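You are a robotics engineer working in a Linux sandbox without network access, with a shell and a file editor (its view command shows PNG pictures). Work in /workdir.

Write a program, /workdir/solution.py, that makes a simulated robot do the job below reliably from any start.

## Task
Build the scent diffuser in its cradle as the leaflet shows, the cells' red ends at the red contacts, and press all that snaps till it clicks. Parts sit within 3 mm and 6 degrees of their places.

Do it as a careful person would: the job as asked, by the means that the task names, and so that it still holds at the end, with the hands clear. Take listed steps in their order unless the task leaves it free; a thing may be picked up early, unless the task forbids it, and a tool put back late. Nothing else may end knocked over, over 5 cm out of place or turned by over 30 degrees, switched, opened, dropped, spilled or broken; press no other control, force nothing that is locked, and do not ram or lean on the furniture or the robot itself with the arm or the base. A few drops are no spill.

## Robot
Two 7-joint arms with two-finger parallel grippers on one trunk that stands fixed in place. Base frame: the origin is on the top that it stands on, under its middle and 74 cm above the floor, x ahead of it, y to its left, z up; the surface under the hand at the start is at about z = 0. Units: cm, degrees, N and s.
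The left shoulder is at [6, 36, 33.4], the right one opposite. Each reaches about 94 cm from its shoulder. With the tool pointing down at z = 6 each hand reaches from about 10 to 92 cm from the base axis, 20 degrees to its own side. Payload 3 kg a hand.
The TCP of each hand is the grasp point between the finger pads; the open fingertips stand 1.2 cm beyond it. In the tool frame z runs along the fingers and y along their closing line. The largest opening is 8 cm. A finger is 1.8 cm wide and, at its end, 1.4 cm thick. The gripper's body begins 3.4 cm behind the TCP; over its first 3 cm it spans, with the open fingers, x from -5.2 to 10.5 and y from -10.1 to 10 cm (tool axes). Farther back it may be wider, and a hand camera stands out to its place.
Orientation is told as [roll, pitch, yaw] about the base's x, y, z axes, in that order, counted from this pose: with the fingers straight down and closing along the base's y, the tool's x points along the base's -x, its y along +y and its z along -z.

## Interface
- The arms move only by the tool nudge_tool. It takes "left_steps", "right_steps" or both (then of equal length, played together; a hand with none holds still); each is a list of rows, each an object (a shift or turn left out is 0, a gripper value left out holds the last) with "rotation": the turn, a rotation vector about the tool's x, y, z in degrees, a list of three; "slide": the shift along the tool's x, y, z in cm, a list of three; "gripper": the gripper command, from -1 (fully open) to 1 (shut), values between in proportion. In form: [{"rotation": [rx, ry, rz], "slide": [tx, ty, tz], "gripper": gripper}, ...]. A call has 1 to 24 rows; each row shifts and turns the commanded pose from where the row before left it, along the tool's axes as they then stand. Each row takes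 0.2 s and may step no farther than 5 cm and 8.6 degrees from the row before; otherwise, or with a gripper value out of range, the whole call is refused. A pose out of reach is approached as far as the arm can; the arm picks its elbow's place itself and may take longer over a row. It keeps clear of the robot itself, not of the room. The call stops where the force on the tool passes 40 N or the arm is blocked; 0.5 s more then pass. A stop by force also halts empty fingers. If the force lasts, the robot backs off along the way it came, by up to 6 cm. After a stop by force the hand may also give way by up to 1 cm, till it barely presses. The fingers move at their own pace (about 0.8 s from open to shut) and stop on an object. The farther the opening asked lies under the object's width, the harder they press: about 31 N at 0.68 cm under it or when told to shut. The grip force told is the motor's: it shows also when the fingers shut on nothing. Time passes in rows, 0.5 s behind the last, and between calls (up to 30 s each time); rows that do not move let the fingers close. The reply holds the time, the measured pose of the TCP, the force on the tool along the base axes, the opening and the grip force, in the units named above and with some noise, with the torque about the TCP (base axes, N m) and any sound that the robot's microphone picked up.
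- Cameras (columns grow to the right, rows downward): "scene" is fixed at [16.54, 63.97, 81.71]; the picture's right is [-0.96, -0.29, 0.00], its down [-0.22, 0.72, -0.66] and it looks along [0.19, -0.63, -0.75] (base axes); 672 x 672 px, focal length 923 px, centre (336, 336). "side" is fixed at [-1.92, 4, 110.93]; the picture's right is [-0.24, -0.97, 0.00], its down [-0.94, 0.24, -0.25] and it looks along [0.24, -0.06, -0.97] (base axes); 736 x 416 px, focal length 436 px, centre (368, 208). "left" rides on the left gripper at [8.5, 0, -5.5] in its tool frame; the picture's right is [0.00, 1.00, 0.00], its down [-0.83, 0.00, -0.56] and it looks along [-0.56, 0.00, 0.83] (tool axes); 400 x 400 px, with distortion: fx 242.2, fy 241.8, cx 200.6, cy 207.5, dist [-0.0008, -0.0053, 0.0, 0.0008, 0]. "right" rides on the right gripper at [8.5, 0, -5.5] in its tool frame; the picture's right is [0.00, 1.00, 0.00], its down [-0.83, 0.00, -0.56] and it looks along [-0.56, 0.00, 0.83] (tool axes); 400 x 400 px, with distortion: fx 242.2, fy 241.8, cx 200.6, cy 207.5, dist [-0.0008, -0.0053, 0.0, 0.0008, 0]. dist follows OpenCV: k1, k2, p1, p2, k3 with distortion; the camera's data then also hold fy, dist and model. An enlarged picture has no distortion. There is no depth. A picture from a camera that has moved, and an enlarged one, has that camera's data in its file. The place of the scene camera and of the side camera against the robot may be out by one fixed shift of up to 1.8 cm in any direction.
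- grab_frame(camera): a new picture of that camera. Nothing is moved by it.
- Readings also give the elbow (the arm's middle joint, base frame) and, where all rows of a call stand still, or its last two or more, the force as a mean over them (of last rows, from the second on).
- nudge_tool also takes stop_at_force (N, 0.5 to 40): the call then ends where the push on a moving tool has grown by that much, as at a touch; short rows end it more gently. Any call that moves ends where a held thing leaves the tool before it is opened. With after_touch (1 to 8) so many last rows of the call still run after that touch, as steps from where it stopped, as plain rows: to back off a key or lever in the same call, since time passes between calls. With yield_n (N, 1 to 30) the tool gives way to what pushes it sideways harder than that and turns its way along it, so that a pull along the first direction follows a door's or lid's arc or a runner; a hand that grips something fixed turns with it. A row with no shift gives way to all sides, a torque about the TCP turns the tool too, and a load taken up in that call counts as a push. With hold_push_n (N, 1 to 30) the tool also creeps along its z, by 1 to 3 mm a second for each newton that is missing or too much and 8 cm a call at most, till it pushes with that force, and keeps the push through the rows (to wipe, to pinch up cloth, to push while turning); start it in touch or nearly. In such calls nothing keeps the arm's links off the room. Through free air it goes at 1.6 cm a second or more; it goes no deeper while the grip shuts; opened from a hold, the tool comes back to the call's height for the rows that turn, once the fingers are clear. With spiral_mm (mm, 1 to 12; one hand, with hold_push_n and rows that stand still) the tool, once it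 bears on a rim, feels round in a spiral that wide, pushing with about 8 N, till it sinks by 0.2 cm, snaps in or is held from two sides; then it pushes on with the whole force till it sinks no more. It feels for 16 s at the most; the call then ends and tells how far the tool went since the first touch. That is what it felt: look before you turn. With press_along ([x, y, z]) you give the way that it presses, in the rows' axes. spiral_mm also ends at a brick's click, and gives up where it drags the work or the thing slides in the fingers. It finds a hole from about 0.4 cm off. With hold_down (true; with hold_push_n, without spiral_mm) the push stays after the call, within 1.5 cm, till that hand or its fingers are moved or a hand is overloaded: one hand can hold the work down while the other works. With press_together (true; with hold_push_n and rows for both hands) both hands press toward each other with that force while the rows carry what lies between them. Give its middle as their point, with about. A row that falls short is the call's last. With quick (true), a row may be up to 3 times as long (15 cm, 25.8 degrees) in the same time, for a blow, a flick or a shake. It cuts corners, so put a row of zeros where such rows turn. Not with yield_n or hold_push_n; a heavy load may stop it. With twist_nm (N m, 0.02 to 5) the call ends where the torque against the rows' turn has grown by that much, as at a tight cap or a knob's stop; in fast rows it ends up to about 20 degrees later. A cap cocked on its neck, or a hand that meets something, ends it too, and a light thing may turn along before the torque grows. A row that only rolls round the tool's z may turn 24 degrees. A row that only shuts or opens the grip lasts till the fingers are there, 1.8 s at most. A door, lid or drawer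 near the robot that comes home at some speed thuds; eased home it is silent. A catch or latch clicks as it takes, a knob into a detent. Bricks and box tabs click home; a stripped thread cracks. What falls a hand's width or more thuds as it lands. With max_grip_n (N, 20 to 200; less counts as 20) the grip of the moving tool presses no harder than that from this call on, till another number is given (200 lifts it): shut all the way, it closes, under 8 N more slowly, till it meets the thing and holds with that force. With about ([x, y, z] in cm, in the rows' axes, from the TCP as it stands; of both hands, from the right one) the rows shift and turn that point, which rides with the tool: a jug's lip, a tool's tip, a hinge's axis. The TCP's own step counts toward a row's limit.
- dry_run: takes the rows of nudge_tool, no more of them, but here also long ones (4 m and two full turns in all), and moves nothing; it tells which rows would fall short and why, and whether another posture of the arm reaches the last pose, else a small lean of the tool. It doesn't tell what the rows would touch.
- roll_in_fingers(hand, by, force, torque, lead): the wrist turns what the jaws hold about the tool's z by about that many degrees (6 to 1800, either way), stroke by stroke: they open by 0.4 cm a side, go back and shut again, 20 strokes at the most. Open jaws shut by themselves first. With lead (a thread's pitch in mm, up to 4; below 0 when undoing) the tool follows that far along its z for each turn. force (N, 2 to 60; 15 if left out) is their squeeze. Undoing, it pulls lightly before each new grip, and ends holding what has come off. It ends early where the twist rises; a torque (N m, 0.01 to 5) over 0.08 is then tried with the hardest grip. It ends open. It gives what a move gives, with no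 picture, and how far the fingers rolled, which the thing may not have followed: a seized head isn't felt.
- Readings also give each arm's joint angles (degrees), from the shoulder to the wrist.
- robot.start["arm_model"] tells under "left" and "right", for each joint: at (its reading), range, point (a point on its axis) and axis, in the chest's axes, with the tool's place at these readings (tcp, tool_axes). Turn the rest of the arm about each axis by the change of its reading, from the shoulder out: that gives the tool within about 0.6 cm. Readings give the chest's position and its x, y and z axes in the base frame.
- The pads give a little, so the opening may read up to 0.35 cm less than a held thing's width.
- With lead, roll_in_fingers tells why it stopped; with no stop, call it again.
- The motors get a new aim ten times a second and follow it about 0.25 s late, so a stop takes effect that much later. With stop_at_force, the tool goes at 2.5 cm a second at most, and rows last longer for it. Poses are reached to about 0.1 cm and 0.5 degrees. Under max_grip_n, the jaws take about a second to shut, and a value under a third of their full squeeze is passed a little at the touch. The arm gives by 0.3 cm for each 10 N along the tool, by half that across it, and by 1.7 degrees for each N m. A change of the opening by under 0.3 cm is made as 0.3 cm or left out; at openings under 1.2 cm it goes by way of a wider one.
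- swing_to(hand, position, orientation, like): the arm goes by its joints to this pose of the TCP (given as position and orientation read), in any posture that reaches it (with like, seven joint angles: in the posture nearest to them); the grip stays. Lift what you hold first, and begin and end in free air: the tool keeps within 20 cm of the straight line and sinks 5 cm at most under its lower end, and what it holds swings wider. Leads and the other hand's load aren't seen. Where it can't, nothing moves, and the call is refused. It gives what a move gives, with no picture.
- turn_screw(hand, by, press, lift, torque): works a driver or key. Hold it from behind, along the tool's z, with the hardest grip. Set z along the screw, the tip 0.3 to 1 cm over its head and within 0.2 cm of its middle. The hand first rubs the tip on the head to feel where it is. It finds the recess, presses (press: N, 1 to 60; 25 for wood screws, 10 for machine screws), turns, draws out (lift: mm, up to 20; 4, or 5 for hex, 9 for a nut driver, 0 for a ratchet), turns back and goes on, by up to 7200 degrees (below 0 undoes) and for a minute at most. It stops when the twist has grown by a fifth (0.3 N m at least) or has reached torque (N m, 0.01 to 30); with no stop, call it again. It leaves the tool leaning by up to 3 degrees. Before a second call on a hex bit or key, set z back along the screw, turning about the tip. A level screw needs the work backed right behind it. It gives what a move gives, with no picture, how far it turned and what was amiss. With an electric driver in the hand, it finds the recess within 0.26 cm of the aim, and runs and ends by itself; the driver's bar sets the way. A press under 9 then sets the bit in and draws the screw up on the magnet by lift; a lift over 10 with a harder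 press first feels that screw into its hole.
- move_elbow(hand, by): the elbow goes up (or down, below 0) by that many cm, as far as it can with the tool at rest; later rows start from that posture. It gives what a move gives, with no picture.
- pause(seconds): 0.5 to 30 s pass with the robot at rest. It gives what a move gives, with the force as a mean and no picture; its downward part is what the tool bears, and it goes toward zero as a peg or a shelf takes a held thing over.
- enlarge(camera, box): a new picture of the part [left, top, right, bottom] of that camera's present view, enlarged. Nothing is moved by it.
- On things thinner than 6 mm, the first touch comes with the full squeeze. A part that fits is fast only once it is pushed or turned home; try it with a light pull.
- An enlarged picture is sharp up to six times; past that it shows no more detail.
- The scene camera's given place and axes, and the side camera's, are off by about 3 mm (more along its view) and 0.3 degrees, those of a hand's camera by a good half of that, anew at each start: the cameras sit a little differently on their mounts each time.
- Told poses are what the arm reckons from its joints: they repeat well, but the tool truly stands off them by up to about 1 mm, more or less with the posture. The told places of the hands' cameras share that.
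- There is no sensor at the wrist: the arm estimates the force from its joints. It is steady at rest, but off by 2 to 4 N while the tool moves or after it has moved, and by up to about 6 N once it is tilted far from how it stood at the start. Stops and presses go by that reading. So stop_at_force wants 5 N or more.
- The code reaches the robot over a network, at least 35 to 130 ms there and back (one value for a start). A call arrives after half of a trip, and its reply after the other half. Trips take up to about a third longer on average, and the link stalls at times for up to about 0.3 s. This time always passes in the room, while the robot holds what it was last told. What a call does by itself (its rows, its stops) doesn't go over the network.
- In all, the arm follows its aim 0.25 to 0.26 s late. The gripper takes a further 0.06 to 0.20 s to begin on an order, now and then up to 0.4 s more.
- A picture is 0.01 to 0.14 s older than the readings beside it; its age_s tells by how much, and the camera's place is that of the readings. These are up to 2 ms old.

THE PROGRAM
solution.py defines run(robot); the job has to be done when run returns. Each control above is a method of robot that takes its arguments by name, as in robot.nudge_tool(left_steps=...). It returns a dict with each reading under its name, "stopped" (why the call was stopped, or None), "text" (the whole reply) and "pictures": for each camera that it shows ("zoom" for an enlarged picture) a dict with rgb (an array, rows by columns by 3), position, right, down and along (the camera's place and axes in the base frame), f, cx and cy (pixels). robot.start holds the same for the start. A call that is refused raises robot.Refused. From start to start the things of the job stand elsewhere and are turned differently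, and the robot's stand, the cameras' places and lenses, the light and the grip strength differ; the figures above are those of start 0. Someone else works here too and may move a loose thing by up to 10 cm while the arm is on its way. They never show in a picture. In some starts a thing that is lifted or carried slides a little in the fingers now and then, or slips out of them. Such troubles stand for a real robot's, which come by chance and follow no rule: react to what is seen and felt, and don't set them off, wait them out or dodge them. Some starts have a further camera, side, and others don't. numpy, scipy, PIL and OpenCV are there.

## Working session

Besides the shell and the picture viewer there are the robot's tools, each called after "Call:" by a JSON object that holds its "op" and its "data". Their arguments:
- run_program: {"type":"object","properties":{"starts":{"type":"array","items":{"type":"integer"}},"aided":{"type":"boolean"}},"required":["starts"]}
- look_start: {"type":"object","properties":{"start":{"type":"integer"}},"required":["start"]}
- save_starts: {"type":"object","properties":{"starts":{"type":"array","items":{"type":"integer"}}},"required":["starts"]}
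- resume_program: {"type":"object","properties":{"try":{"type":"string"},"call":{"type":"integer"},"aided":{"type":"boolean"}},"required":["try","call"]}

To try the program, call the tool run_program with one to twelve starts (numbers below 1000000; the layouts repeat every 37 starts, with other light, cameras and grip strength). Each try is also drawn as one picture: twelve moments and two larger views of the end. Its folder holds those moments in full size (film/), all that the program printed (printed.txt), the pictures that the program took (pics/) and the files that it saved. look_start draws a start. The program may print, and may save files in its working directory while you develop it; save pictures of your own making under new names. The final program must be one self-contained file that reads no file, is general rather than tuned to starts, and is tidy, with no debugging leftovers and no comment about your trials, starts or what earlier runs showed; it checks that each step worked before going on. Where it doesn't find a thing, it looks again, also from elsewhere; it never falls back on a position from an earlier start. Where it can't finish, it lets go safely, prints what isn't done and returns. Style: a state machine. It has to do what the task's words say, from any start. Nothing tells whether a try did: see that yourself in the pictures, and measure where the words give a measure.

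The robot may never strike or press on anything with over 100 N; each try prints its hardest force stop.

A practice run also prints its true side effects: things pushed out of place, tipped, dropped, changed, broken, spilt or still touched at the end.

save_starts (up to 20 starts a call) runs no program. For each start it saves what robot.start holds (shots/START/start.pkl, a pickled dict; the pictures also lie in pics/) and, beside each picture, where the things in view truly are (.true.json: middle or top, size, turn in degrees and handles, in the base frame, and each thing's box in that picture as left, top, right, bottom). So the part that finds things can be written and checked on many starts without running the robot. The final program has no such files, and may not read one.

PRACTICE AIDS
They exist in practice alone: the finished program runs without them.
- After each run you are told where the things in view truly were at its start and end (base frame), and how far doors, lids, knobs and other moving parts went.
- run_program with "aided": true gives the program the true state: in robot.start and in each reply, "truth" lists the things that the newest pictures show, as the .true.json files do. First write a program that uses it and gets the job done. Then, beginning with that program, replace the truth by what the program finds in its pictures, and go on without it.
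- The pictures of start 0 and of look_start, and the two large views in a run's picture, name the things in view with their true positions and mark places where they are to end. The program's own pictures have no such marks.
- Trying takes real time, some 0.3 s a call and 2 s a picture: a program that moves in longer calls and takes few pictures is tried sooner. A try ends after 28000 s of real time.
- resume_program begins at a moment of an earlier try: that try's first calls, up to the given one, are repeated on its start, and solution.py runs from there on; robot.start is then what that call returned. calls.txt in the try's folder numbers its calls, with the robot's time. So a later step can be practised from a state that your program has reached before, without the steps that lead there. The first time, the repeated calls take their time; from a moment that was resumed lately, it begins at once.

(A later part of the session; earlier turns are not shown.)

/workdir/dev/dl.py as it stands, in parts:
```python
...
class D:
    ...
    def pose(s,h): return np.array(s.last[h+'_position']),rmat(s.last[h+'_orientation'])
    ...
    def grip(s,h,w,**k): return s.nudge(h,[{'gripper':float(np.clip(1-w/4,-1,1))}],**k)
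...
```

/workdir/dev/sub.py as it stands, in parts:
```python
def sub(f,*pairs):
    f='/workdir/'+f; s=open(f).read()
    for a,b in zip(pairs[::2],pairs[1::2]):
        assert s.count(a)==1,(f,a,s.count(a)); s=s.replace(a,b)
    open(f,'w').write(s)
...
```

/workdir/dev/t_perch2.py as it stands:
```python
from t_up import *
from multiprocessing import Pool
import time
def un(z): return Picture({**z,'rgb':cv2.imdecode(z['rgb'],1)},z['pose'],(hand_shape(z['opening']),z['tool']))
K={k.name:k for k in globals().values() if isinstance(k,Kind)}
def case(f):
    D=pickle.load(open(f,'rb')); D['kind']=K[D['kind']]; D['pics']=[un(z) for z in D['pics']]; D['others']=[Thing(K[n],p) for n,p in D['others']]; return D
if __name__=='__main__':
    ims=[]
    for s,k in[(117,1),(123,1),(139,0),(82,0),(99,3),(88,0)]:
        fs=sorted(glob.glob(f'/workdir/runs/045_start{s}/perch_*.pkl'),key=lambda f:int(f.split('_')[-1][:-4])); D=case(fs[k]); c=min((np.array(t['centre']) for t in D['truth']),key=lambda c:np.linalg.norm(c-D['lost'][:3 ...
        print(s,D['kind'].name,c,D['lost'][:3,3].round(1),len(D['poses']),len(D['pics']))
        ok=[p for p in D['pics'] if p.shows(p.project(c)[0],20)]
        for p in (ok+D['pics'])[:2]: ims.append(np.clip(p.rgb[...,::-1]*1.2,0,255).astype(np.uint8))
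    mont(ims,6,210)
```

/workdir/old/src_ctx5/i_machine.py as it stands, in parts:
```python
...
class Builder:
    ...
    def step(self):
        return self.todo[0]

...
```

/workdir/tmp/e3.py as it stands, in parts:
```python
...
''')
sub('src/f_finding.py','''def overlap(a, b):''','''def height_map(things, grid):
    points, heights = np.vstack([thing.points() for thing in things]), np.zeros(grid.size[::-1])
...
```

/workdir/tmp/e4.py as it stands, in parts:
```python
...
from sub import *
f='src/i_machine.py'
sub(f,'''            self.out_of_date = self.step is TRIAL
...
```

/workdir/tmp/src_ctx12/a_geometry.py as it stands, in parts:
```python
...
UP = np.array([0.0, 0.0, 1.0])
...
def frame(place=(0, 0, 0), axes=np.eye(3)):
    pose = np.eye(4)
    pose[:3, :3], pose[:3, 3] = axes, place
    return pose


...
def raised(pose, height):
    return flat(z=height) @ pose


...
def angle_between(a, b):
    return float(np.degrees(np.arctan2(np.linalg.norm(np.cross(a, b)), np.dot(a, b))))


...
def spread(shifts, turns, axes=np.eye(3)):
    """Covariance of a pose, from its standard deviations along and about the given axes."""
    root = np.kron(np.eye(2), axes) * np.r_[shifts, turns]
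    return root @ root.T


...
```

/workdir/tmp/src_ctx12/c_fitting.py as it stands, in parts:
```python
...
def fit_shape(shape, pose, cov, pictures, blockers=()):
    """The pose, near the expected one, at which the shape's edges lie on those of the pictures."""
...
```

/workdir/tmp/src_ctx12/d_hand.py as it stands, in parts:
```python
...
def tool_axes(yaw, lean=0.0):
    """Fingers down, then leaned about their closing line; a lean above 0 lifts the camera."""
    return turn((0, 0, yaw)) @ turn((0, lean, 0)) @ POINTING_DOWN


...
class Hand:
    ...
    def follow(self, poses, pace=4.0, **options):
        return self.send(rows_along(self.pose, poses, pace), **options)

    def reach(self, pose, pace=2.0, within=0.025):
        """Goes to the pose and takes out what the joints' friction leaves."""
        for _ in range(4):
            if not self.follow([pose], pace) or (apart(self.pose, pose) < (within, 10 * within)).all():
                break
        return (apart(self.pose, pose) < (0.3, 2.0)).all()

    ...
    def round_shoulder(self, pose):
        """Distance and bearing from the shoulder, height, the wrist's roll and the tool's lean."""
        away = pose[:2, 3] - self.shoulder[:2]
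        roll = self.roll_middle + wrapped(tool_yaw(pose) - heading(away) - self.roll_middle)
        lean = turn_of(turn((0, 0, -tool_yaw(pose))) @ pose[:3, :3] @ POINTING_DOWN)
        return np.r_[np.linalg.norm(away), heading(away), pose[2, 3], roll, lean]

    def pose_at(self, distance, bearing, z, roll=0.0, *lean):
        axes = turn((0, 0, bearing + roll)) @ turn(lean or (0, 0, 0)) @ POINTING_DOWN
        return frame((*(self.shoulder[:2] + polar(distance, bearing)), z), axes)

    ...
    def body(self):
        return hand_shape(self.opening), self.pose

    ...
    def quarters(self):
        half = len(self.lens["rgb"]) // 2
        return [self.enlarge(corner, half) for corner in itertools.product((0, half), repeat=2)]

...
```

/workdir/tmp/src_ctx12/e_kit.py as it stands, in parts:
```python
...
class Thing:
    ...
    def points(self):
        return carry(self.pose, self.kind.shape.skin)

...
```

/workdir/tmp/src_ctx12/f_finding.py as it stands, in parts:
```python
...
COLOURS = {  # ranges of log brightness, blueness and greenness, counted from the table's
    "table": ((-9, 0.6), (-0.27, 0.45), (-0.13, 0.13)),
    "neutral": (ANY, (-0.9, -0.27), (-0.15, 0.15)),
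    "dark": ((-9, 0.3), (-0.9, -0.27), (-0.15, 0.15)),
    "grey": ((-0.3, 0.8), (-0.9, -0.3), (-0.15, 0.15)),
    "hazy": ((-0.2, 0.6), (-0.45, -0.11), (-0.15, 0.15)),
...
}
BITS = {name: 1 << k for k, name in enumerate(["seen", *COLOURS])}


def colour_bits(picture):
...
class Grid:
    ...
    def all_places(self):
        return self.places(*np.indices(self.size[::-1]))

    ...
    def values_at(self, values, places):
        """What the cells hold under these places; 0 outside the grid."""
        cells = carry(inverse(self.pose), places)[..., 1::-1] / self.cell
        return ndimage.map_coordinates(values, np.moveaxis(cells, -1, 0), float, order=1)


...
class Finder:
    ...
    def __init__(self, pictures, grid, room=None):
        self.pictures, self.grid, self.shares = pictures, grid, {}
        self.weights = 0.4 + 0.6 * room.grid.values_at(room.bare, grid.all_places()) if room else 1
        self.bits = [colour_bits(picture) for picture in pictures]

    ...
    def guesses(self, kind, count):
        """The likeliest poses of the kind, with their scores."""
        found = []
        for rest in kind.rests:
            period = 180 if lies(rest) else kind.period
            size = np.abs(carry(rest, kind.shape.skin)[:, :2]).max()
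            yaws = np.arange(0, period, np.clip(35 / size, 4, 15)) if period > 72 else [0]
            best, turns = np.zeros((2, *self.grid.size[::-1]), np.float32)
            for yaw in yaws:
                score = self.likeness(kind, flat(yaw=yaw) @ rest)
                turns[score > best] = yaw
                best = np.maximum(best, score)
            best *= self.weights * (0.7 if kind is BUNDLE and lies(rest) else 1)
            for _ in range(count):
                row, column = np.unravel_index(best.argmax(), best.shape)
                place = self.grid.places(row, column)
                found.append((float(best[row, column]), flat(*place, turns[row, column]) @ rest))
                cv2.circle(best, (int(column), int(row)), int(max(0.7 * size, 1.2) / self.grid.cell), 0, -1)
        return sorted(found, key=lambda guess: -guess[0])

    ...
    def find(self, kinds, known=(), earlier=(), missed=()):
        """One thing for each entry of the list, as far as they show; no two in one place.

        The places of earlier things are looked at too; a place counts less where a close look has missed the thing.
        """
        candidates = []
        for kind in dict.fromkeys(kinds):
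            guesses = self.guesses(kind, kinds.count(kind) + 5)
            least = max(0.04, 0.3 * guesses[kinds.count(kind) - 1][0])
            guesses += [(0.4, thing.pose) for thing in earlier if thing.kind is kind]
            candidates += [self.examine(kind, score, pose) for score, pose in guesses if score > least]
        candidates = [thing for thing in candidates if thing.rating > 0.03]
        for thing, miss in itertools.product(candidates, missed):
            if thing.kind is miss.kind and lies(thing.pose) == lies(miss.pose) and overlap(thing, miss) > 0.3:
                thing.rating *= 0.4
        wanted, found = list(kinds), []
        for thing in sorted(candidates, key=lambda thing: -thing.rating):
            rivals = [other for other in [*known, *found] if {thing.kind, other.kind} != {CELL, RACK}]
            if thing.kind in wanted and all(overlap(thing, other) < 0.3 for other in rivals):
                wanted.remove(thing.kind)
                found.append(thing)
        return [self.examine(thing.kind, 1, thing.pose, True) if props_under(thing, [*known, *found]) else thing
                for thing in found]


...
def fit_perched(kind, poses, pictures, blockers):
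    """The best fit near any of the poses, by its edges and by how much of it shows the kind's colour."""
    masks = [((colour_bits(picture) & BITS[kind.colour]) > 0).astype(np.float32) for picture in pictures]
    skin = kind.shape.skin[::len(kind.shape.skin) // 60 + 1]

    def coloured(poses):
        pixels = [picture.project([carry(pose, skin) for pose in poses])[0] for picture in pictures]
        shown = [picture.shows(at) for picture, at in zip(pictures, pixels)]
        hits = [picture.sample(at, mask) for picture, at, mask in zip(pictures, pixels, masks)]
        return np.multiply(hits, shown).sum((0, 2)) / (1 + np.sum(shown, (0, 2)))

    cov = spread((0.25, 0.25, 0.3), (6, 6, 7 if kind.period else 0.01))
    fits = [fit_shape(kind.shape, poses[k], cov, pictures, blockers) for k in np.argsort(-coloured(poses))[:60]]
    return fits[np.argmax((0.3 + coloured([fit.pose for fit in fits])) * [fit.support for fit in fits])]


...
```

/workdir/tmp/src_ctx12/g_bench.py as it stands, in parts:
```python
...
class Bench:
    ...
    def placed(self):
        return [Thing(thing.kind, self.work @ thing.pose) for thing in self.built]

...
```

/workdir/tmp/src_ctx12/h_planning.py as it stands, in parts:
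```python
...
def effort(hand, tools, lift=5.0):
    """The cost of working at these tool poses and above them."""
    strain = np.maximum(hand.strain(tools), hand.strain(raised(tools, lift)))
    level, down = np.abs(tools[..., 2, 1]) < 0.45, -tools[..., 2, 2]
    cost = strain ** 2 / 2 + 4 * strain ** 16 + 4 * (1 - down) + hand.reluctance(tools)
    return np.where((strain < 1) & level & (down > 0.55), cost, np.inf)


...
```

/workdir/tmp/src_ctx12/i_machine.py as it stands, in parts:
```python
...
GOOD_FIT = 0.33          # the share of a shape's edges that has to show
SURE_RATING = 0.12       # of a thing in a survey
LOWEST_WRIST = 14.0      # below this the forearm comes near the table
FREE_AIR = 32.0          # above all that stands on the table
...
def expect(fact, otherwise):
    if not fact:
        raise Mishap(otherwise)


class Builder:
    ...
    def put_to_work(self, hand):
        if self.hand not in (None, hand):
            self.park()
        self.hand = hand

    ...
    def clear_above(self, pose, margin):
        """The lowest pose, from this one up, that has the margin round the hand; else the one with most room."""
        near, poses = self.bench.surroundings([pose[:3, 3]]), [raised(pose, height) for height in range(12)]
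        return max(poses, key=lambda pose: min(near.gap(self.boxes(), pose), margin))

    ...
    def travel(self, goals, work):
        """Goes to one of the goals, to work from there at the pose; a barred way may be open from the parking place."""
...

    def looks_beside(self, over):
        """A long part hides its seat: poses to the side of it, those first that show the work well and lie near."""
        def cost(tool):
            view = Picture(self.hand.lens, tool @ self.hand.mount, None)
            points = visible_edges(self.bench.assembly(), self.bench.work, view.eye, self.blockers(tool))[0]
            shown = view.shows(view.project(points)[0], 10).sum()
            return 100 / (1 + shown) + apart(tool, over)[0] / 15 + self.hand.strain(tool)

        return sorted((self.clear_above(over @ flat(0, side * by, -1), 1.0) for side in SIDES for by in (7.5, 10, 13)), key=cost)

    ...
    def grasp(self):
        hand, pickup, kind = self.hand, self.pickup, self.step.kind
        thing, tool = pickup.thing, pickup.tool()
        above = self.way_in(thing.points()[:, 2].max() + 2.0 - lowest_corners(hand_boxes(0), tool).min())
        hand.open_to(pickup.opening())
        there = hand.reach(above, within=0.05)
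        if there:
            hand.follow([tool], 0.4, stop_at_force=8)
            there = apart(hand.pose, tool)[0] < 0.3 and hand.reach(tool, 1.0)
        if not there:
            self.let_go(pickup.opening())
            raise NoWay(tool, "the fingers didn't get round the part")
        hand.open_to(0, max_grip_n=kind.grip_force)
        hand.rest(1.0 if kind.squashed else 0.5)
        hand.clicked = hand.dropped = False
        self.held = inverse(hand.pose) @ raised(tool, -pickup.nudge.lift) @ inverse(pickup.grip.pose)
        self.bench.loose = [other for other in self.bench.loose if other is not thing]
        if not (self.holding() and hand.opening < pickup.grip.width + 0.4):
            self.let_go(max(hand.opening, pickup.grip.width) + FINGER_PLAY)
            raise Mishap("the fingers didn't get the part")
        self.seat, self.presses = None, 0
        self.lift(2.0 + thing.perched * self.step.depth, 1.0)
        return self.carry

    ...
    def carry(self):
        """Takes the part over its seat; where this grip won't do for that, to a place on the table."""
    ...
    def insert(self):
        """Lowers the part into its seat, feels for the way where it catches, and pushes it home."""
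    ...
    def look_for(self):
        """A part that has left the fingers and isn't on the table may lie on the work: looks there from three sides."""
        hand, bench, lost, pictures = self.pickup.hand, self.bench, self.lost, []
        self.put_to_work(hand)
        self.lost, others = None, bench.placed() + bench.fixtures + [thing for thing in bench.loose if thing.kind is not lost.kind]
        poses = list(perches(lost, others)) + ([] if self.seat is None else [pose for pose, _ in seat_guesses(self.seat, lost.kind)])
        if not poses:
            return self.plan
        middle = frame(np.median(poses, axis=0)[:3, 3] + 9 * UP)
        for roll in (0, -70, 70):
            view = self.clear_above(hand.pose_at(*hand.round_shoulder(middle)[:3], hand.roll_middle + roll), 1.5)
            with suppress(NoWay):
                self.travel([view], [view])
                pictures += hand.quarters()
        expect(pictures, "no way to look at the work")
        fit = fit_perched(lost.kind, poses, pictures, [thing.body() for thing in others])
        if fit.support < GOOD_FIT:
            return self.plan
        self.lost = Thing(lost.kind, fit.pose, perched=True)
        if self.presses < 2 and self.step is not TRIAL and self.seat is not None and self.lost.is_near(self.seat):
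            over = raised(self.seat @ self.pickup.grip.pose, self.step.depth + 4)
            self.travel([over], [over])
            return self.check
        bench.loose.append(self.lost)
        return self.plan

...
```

```bash
cd /workdir && cat > tmp/e1.py <<'EOF'
import sys; sys.path.insert(0,'dev')
from sub import sub
sub('src/d_hand.py',
'''    def reach(self, pose, pace=2.0, within=0.025):''','''    def reach(self, pose, pace=2.0, within=0.025, **options):''',
'''            if not self.follow([pose], pace) or''','''            if not self.follow([pose], pace, **options) or''')
sub('src/i_machine.py',
'''        there = hand.reach(above, within=0.05)
''','''        there = hand.reach(above, 0.5, 0.05, stop_at_force=12)
''',
'''        hand, bench, lost, pictures = self.pickup.hand, self.bench, self.lost, []
        self.put_to_work(hand)
        self.lost, others = None, bench.placed() + bench.fixtures + [thing for thing in bench.loose if thing.kind is not lost.kind]
''','''        bench, lost, self.lost = self.bench, self.lost, None
        others = bench.placed() + bench.fixtures + [thing for thing in bench.loose if thing.kind is not lost.kind]
''',
'''        middle = frame(np.median(poses, axis=0)[:3, 3] + 9 * UP)
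        for roll in (0, -70, 70):
            view = self.clear_above(hand.pose_at(*hand.round_shoulder(middle)[:3], hand.roll_middle + roll), 1.5)
            with suppress(NoWay):
                self.travel([view], [view])
                pictures += hand.quarters()
        expect(pictures, "no way to look at the work")
''','''        pictures = self.look_round(np.median(poses, axis=0)[:3, 3])
        expect(pictures, "no way to look at the work")
''',
'''            over = raised(self.seat @ self.pickup.grip.pose, self.step.depth + 4)
''','''            over = raised(self.seat @ self.pickup.grip.pose, self.step.depth + 4)
            self.put_to_work(self.pickup.hand)
''',
'''    def looks_beside(self, over):''','''    def look_round(self, place):
        """Pictures of the place from the three sides that are easiest to reach."""
        views = [(hand, yaw, frame(place + 9 * UP, tool_axes(yaw, lean)))
                 for hand in self.hands for yaw in range(0, 360, 60) for lean in (0, 22)]
        views.sort(key=lambda view: effort(view[0], view[2]) + (view[0] is not self.pickup.hand))
        pictures = {}
        for hand, yaw, view in views[:10]:
            if yaw not in pictures and len(pictures) < 3:
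                self.put_to_work(hand)
                view = self.clear_above(view, 1.5)
                with suppress(NoWay):
                    self.travel([view], [view])
                    pictures[yaw] = hand.quarters()
        return sum(pictures.values(), [])

    def looks_beside(self, over):''')
EOF
python tmp/e1.py; grep -n "found\|!!" runs/045_start123/log.txt | tail -20 | cut -c1-330; cat dev/t_perch3.py
```

```text
177:  !! align: TEST DROP [-0.9  -2.53] call 842 t 848 (array([28.97,  5.85,  9.39]), 5.22, [56.1, 14.4, 4.6, 142.4, -4.7, 22.3, -76.8])
179:  found 5/5 in 19s cap(42,5)0.40 sleeve(44,-11)0.37 bundle(33,-20)0.36 pad(22,2)0.30 cup(61,-19)0.25
198:  !! align: TEST DROP [-0.32 -0.34] call 991 t 1005 (array([29.24,  7.92,  9.27]), 6.72, [39.5, 18.3, 20.8, 137.6, -14.9, 26.0, -17.3])
199:  found 3/4 in 18s sleeve(44,-11)0.40 cap(42,5)0.38 bundle(33,-20)0.36
200:  found 3/4 in 21s cap(42,5)0.37 sleeve(44,-11)0.37 bundle(33,-20)0.32
217:  !! align: TEST DROP [-0.58  1.9 ] call 1177 t 1251 (array([28.95, 10.17, 16.44]), 5.16, [24.3, -17.6, 27.7, 165.0, 14.8, 31.9, -103.0])
219:  found 3/3 in 16s sleeve(44,-11)0.38 cap(42,5)0.37 bundle(45,25)0.19
222:  !! approach: the tube bundle is not where it was call 1235 t 1319 (array([42.96, 27.53,  8.3 ]), 7.98, [-9.6, 6.2, 20.5, 159.5, -8.5, 14.8, -29.3])
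223:  found 3/3 in 17s sleeve(44,-11)0.39 cap(42,5)0.38 bundle(6,26)0.11
224:  found 3/3 in 18s cap(42,5)0.38 sleeve(44,-11)0.37 bundle(45,25)0.09
230:  !! grasp: the fingers didn't get the part call 1384 t 1530 (array([41.92, 29.77,  5.94]), 8.01, [53.1, 72.9, 36.6, 55.3, -80.0, 87.8, -52.2])
237:  found 3/3 in 15s sleeve(44,-11)0.39 cap(42,5)0.36 bundle(46,22)0.12
240:  !! approach: the tube bundle is not where it was call 1455 t 1611 (array([46.73, 25.08,  8.23]), 7.98, [10.5, 10.4, 4.0, 151.8, -3.1, 18.0, -86.5])
241:  found 3/3 in 16s cap(42,5)0.39 sleeve(44,-11)0.38 bundle(7,-25)0.11
242:  found 3/3 in 17s sleeve(44,-11)0.38 cap(42,5)0.37 bundle(7,-25)0.11
258:  !! approach: no way to the place call 1596 t 1786 (array([22.  , 70.42, 43.77]), 7.98, [-38.7, -35.2, -20.7, 134.3, -11.8, 79.5, 11.3])
261:  !! approach: the tube bundle is not where it was call 1604 t 1801 (array([  7.54, -19.05,  11.94]), 8.01, [-6.8, -6.8, 95.0, 160.8, 5.0, 73.0, -6.5])
262:  found 3/3 in 14s sleeve(44,-11)0.39 cap(42,5)0.38 bundle(6,26)0.10
263:  found 3/3 in 15s cap(42,5)0.37 sleeve(44,-11)0.35 bundle(76,-24)0.06
266:  !! approach: the hand was stopped on its way call 1712 t 1926 (array([ 74.72, -27.12,  11.84]), 8.01, [-14.2, 43.5, 26.0, 91.6, -23.1, 50.6, 22.6])
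from t_perch2 import *
for s,k in[(117,1),(138,0)]:
    fs=sorted(glob.glob(f'/workdir/runs/045_start{s}/perch_*.pkl'),key=lambda f:int(f.split('_')[-1][:-4])); D=case(fs[k]); t=D['truth'][0]; c=np.array(t['centre']); kind=D['kind']; P=D['poses']
    bl=[o.body() for o in D['others']]
    mid=lambda p:carry(p,(0,0,1.7)); d=[np.linalg.norm(mid(p)-c)+abs(wrapped(heading(p[:3,0])-t['yaw']))/8+abs(angle_between(p[:3,2],UP)-t['tilt'])/10 for p in P]
    print(s,t)
    for j in np.argsort(d)[:3]:
        p=P[j]; print('  hyp',(mid(p)-c).round(1),round(heading(p[:3,0])),round(angle_between(p[:3,2],UP)),end=' ')
        for cov in(spread((.25,.25,.3),(6,6,7)),spread((.5,.5,.6),(8,3,5),p[:3,:3])):
            t0=time.time(); F=fit_shape(kind.shape,p,cov,D['pics'],bl); print(f'-> s{F.support:.2f} e{np.linalg.norm(mid(F.pose)-c):.1f} {time.time()-t0:.1f}s',end=' ')
        print()
```

```bash
cd /workdir && cat src/e_kit.py; cat dev/dig.py
```

```text
# ----------------------------------------------------------------------------
# What is known of each kind of thing, and the leaflet's steps
# ----------------------------------------------------------------------------

LEANS = (0, -27, -22, -16, -8, 8, 15, 22, 30, 38, 46, 54)
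END_OVER_END = frame((0, 0, 6.8), turn((180, 0, 0)))   # of the two tall parts, the bundle and the sleeve


@dataclass(eq=False)
class Grip:
    pose: np.ndarray  # of the tool, in the part's frame
    width: float
    final: bool       # whether the part can be put in its seat this way


def grips(point, width, yaws=(0,), slides=(0,), seating=range(-16, 31), deeper=0.0):
    """Ways to take a part at the point. Slid along x or at a lean unfit for seating, they only move it about."""
    found = []
    for yaw, lean, slide in itertools.product(yaws, LEANS, slides):
        final, (cosine, sine) = lean in seating and slide == 0, polar(1.0, lean)
        lift = FINGERTIP * (cosine - 1) + FINGER_WIDTH / 2 * abs(sine) - (0 if final else deeper)
        found.append(Grip(frame(np.add(point, (slide, 0, lift)), tool_axes(yaw, lean)), width, final))
    return found


def side_grips(width):
    """Ways to take a tall part from its side: near an end to stand it up or lay it down, in the middle to move it."""
    return [Grip(end @ frame((0, 0, height), tool_axes(0, lean)), width, False)
            for end in (np.eye(4), END_OVER_END) for height, lean in [(5.6, -44), (5.6, -36), (3.4, -90), (3.4, -70)]]


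def standing_or_lying(radius):
    return np.eye(4), frame((-3.4, 0, radius), LYING)


def lies(pose):
    """Whether a part in this pose is on its side."""
    return abs(pose[2, 2]) < 0.7


@dataclass(eq=False)
class Kind:
    name: str
    shape: Shape
    colour: str
    period: float = 0                         # the turn about z that leaves it the same; 0 where it is round
    grips: list = field(default_factory=list)
    marks: tuple = ()                         # patches that tell it apart: colour, middle, radius
    rests: tuple = (np.eye(4),)               # the ways in which it may lie on the table
    squashed: float = 0                       # the width of a soft part in the grip
    grip_force: float = 200

    @cached_property
    def height(self):
        return self.shape.skin[:, 2].max()

    @cached_property
    def twins(self):
        """The moves that leave the part as it was."""
        return np.array([flat(yaw=yaw) for yaw in np.arange(0, 360, self.period or 15)])


ALONG, ACROSS, FIFTHS = (0, 180), (90, 270), (0, 18, 36, 54)
CRADLE = Kind("cradle", cradle_shape(), "white", 180, marks=[("dark", (a * 9.17, 0, 1.2), 0.25) for a in SIDES])
RACK = Kind("cell rack", rack_shape(), "white", 180,
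            marks=[("dark", (a * 2.4, b * 1.6, 0.8), 0.25) for a in SIDES for b in SIDES])
CHASSIS = Kind("chassis", chassis_shape(), "grey", 360, grips((-0.5, 0, 1.47), 5.8, ALONG, (0, -4.5, 5.5), deeper=0.12),
               marks=[("red", (-2.92, b * 1.1, 2.0), 0.4) for b in SIDES])
FAN = Kind("fan", fan_shape(), "dark", 90, grips((0, 0, 1.4), 4.0), marks=[("white", (0, 0, 1.0), 0.45)])
RETAINER = Kind("fan retainer", button_shape(0.6, 0.9), "orange", 0, grips((0, 0, 1.4), 1.2))
BOARD = Kind("circuit board", board_shape(), "green", 360, grips((0, 0.45, 1.55), 1.36, ACROSS) + grips((0, -0.128, 1.5), 3.22, ALONG, seating=()),
             marks=[("pale", (0, 0.8, 1.16), 0.55)] + [("neutral", (a * 1.1, -1.3, 0.9), 0.35) for a in SIDES])
CELL = Kind("cell", cell_shape(), "lime", 360,
            grips((0, 0, 1.65), 1.42, ALONG, np.arange(-4, 5) / 2) + grips((0, 0, 1.5), 5.0, ACROSS, seating=()),
            marks=[("red", (1.8, 0, 1.1), 0.4)])
COVER = Kind("cover", cover_shape(), "white", 360, grips((0, 0, 2.4), 5.8, ALONG, (0, -5, 5)),
             marks=[("not white", (-5.6, 0, 2.9), 1.7)])
HATCH = Kind("battery hatch", hatch_shape(), "teal", 180,
             grips((0, 0, 2.03), 1.19) + grips((0, 0, 2.03), 2.7, (90,)), marks=[("teal", (0, 0, 1.6), 1.2)])
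RED_CAP = Kind("red key cap", button_shape(0.7, 1.1), "red", 0, grips((0, 0, 1.4), 1.4))
GREEN_CAP = Kind("green key cap", button_shape(0.7, 1.1), "green", 0, grips((0, 0, 1.4), 1.4))
KNOB = Kind("speed knob", knob_shape(), "dark", 0, grips((0, 0, 1.5), 1.85))
FILTER = Kind("filter pad", filter_shape(), "dark", 0, grips((0, 0, 1.7), 4.0, seating=range(-8, 9), deeper=0.35),
              marks=[("dark", (0, 0, 0.9), 0.6)], squashed=2.8, grip_force=20)
CUP = Kind("turret cup", cup_shape(), "teal", 72, grips((0, 0, 1.7), 5.5, FIFTHS))
BUNDLE = Kind("tube bundle", bundle_shape(), "pale", 72, grips((0, 0, 6.4), 3.96, (90, 126)) + side_grips(3.96),
              marks=[("pale", (0, 0, 6.8), 1.6)], rests=standing_or_lying(1.97))
SLEEVE = Kind("clear sleeve", sleeve_shape(), "hazy", 0, grips((0, 0, 6.0), 5.52) + side_grips(5.52),
              rests=standing_or_lying(2.762), grip_force=20)
VENT_CAP = Kind("vent cap", vent_cap_shape(), "white", 72, grips((0, 0, 2.0), 5.53, FIFTHS))


@dataclass(eq=False)
class Step:
    kind: Kind
    seat: tuple           # in the chassis' frame
    depth: float          # how far the part goes in
    snaps: bool = True
    pushes: tuple = (8, 15, 21)   # the forces that are tried while the fingers hold it
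    proud: float = 0.3    # how far above the seat it may rest before it is pushed home
    straddle: float = 0   # the opening at which the fingertips bear on the part
    let_go: float = 0     # how far above the seat it is let go, where the fingers have no room to take it home


LEAFLET = [
    Step(CHASSIS, (0, 0, 0), 0.7, snaps=False, let_go=0.15),
    Step(FAN, (TURRET_X, 0, 1.4), 1.6, snaps=False, pushes=(10,)),
    Step(RETAINER, (TURRET_X + 1.6, 1.6, 2.4), 0.6),
    Step(RETAINER, (TURRET_X - 1.6, -1.6, 2.4), 0.6),
    Step(BOARD, (0, 0, 1.9), 0.7, snaps=False, pushes=(10,)),
    Step(CELL, (-5.6, 1.1, 1.5), 1.4, proud=0.7),
    Step(CELL, (-5.6, -1.1, 1.5), 1.4, let_go=1.05),
    Step(COVER, (0, 0, 0.8), 3.9, straddle=3.6),
    Step(HATCH, (-5.6, 0, 3.3), 0.5),
    Step(RED_CAP, (1.1, -1.3, 3.9), 0.8),
    Step(GREEN_CAP, (-1.1, -1.3, 3.9), 0.8),
    Step(KNOB, (0, 0.8, 3.9), 0.9),
    Step(FILTER, (TURRET_X, 0, 3.7), 0.5, snaps=False),
    Step(CUP, (TURRET_X, 0, 3.7), 0.9, straddle=3.6),
    Step(BUNDLE, (TURRET_X, 0, 4.88), 2.3, snaps=False, pushes=(10,)),
    Step(SLEEVE, (TURRET_X, 0, 5.6), 6.1, straddle=4.2),
    Step(VENT_CAP, (TURRET_X, 0, 11.83), 0.7),
]
CRADLE_FLOOR, COVER_TOP = 0.6, 2.9

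# The sleeve's ends look alike, but the vent cap snaps into only one. So the cap is tried lightly on the standing sleeve.
TRIAL = Step(VENT_CAP, (0, 0, 6.1), 0.7)
PLUG_LENGTH = 0.6     # from the cap on the sleeve's rim down to its seat
CATCH_HEIGHT = 0.11   # how far above its seat it rests on the catch


@dataclass(eq=False)
class Thing:
    kind: Kind
    pose: np.ndarray
    rating: float = 1.0
    perched: bool = False   # it has fallen onto other things

    def points(self):
        return carry(self.pose, self.kind.shape.skin)

    def upright(self):
        return self.pose[2, 2] > 0.9

    def is_near(self, seat):
        steps = np.array([step_between(seat, pose) for pose in self.pose @ self.kind.twins])
        return bool((np.linalg.norm(steps.reshape(-1, 2, 3), axis=2) < (1.0, 12)).all(1).any())

    def body(self):
        return self.kind.shape, self.pose
import sys,re,glob
def dig(d,width=190):
    L=open(d+'/log.txt').read().split('\n'); step=''; out=[]; last=None; n=0
    for i,l in enumerate(L):
        if l.startswith('=='): step=' '.join(l.split()[2:-6])
        keep=l.lstrip().startswith(('!!','~','END','cpu'))
        if l.lstrip().startswith('!!'):
            l=re.sub(r'\(array\((\[.*?\])\), (\S+), (\[.*\])\)',lambda m:re.sub(r'\s+','',m[1])+' w'+m[2],l)
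            prev=L[i-1].strip()
            if prev.startswith('dry'): l+=' | '+re.sub(r'.*\(row \d+: the arm would ','',prev)[:60]
            elif re.match(r'\d\d\d_',prev): l+=' | '+prev[:26]+' '+' '.join(prev.split()[1:3])
        if l.lstrip().startswith('~') and (('cell' in step and (' insert ' in l or ' press ' in l)) or ('set_down' in l and ' w7.' in l) or ('pad' in step and ' insert ' in l)) or l.startswith('cpu'): keep=False
        if 'stock box' in l or 'wedge cap' in l: keep=False
        if ('passed' in l and 'force' in l) or 'blocked' in l: keep=True
        if 'PERCH' in l or 'TRIAL' in l or 'leant' in l: keep=True
        if 'TRUE' in l and 'clicked' not in l and step.split()[-1] not in('chassis','fan','board','pad','bundle') and 'check' in L[i-1]: keep=True; l+=' NOCLICK'
        if 'TRUE clear' in l and 'check' in L[i-1]: keep=True
        if keep:
            key=re.sub(r'[-\d.]+','',l)[:40]
            if key==last: n+=1
            else: n=0
            last=key
            if n<2: out.append((step.split()[0]+step.split()[-1][:4]+' '+re.sub(r'\s+',' ',l.strip()))[:width])
            elif n==2: out.append('   ...')
    print('#####',d); print('\n'.join(out if len(out)<26 else out[:20]+['  ......']+out[-5:]))
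for a in sys.argv[1:]:
    for d in sorted(glob.glob(f'/workdir/runs/{a}*')): dig(d)
```

```bash
cd /workdir && cat > tmp/e2.py <<'EOF'
import sys; sys.path.insert(0,'dev')
from sub import sub
sub('src/i_machine.py','''SURE_RATING = 0.12       # of a thing in a survey
''','')
sub('src/f_finding.py',
'''BITS = {name: 1 << k for k, name in enumerate(["seen", *COLOURS])}
''','''BITS = {name: 1 << k for k, name in enumerate(["seen", *COLOURS])}
FAINT_RATING, SURE_RATING = 0.03, 0.12   # of a thing that is found
''',
'''        self.weights = 0.4 + 0.6 * room.grid.values_at(room.bare, grid.all_places()) if room else 1
''','''        self.bare = room.grid.values_at(room.bare, grid.all_places()) if room else np.ones(grid.size[::-1])
''',
'''            best *= self.weights * (0.7''','''            best *= (0.4 + 0.6 * self.bare) * (0.7''',
'''        candidates = [thing for thing in candidates if thing.rating > 0.03]
''','''        candidates = [thing for thing in candidates
                      if thing.rating > (FAINT_RATING if self.grid.values_at(self.bare, thing.points()).mean() > 0.7 else SURE_RATING)]
''',
'''    cov = spread((0.25, 0.25, 0.3), (6, 6, 7 if kind.period else 0.01))
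    fits = [fit_shape(kind.shape, poses[k], cov, pictures, blockers) for k in np.argsort(-coloured(poses))[:60]]
    return fits[np.argmax((0.3 + coloured([fit.pose for fit in fits])) * [fit.support for fit in fits])]
''','''    poses, spin, fits = [poses[k] for k in np.argsort(-coloured(poses))[:60]], 7 if kind.period else 0.01, []
    for doubts in [((0.25, 0.25, 0.3), (6, 6, spin)), ((0.5, 0.5, 0.6), (8, 3, spin))]:
        fits += [fit_shape(kind.shape, pose, spread(*doubts, pose[:3, :3]), pictures, blockers) for pose in poses]
        ranks = np.argsort(-(0.3 + coloured([fit.pose for fit in fits])) * [fit.support for fit in fits])
        poses = [fits[k].pose for k in ranks[:12]]
    return fits[ranks[0]]
''')
EOF
python tmp/e2.py; ./build.sh; cat dev/t_up.py | head -20; cat > dev/t_perch4.py <<'EOF'
from t_perch2 import *
def one(f):
    D=case(f); kind=D['kind']; t0=time.time()
    F=fit_perched(kind,D['poses'],D['pics'],[o.body() for o in D['others']])
    mid=carry(F.pose,(0,0,kind.height/2))
    if not D['truth']: return f
    t=min(D['truth'],key=lambda t:np.linalg.norm(t['centre']-D['lost'][:3,3]))
    return f"{f.split('/')[-2][4:]} {f.split('_')[-1][:-4]} {kind.name.split()[-1]} s{F.support:.2f} e{np.linalg.norm(mid-t['centre']):.1f} t{angle_between(F.pose[:3,2],UP):.0f}/{t['tilt']} {time.time()-t0:.0f}s"
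with Pool(2) as p:
    for r in p.imap(one,sorted(glob.glob('/workdir/runs/045*/perch_*.pkl'))): print(r,flush=True)
EOF
cd dev && OMP_NUM_THREADS=1 timeout 560 python t_perch4.py
```

```text
2310 solution.py
from tr import *
def load(f):
    return [Picture({**z,'rgb':cv2.imdecode(z['rgb'],1)},z['pose'],(hand_shape(8),z['tool'])) for v in pickle.load(open(f,'rb')) for z in v]
if __name__=='__main__':
    P=load('/workdir/runs/030_start42/survey4.pkl'); c=np.array([38.4,-66.7,3.4]); ims=[]
    for p in P:
        u,d=p.project(c)
        if p.shows(u,10):
            red,green,blue=np.log(p.soft+6).transpose(2,0,1); tone=np.dstack([(red+green+blue)/3,blue-red,green-(red+blue)/2])
            bl=(np.abs(tone[...,1]-.74)<.41)&(np.abs(tone[...,2])<.15); tone-=np.median(tone[bl],axis=0); w=int(16*p.f/d)
            cut=lambda im:cv2.getRectSubPix(im,(w,w),tuple(map(float,u)))
            ims+=[cut(np.clip(p.rgb[...,::-1]*2.,0,255).astype(np.uint8))]+[cv2.applyColorMap(cut(np.clip(128+s*tone[...,k],0,255).astype(np.uint8)),cv2.COLORMAP_JET) for k,s in((0,300),(1,-400))]
    mont(ims,6,200)
start103 1314 cover s0.31 e6.3 t42/176 33s
start103 637 cell s0.60 e0.1 t5/64 10s
start103 968 cell s0.58 e0.1 t19/73 10s
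start107 1227 cup s0.50 e0.1 t0/0 22s
/workdir/runs/045_start107/perch_2100.pkl
start117 511 cell s0.59 e0.1 t22/9 12s
start117 987 cover s0.56 e0.1 t35/35 48s
start123 1117 cup s0.38 e0.2 t0/0 32s
start123 1359 bundle s0.31 e21.4 t29/90 39s
start123 1579 bundle s0.30 e9.7 t36/104 33s
start138 1096 hatch s0.50 e0.1 t1/0 24s
start138 1304 cap s0.47 e0.1 t21/32 10s
start138 1551 knob s0.56 e0.0 t18/163 11s
start138 708 cover s0.62 e0.1 t7/7 34s
start138 933 hatch s0.49 e0.0 t0/0 16s
start139 1245 knob s0.35 e12.1 t8/88 9s
start82 1206 cap s0.56 e8.8 t3/90 12s
start82 1408 cap s0.49 e10.1 t13/90 10s
start82 969 cap s0.38 e0.2 t18/85 8s
start88 328 retainer s0.55 e0.1 t1/180 9s
start99 1172 hatch s0.43 e0.1 t1/0 19s
start99 1377 cap s0.32 e0.2 t12/90 8s
start99 658 cell s0.65 e0.0 t19/19 11s
start99 951 cover s0.69 e0.1 t7/7 40s
```

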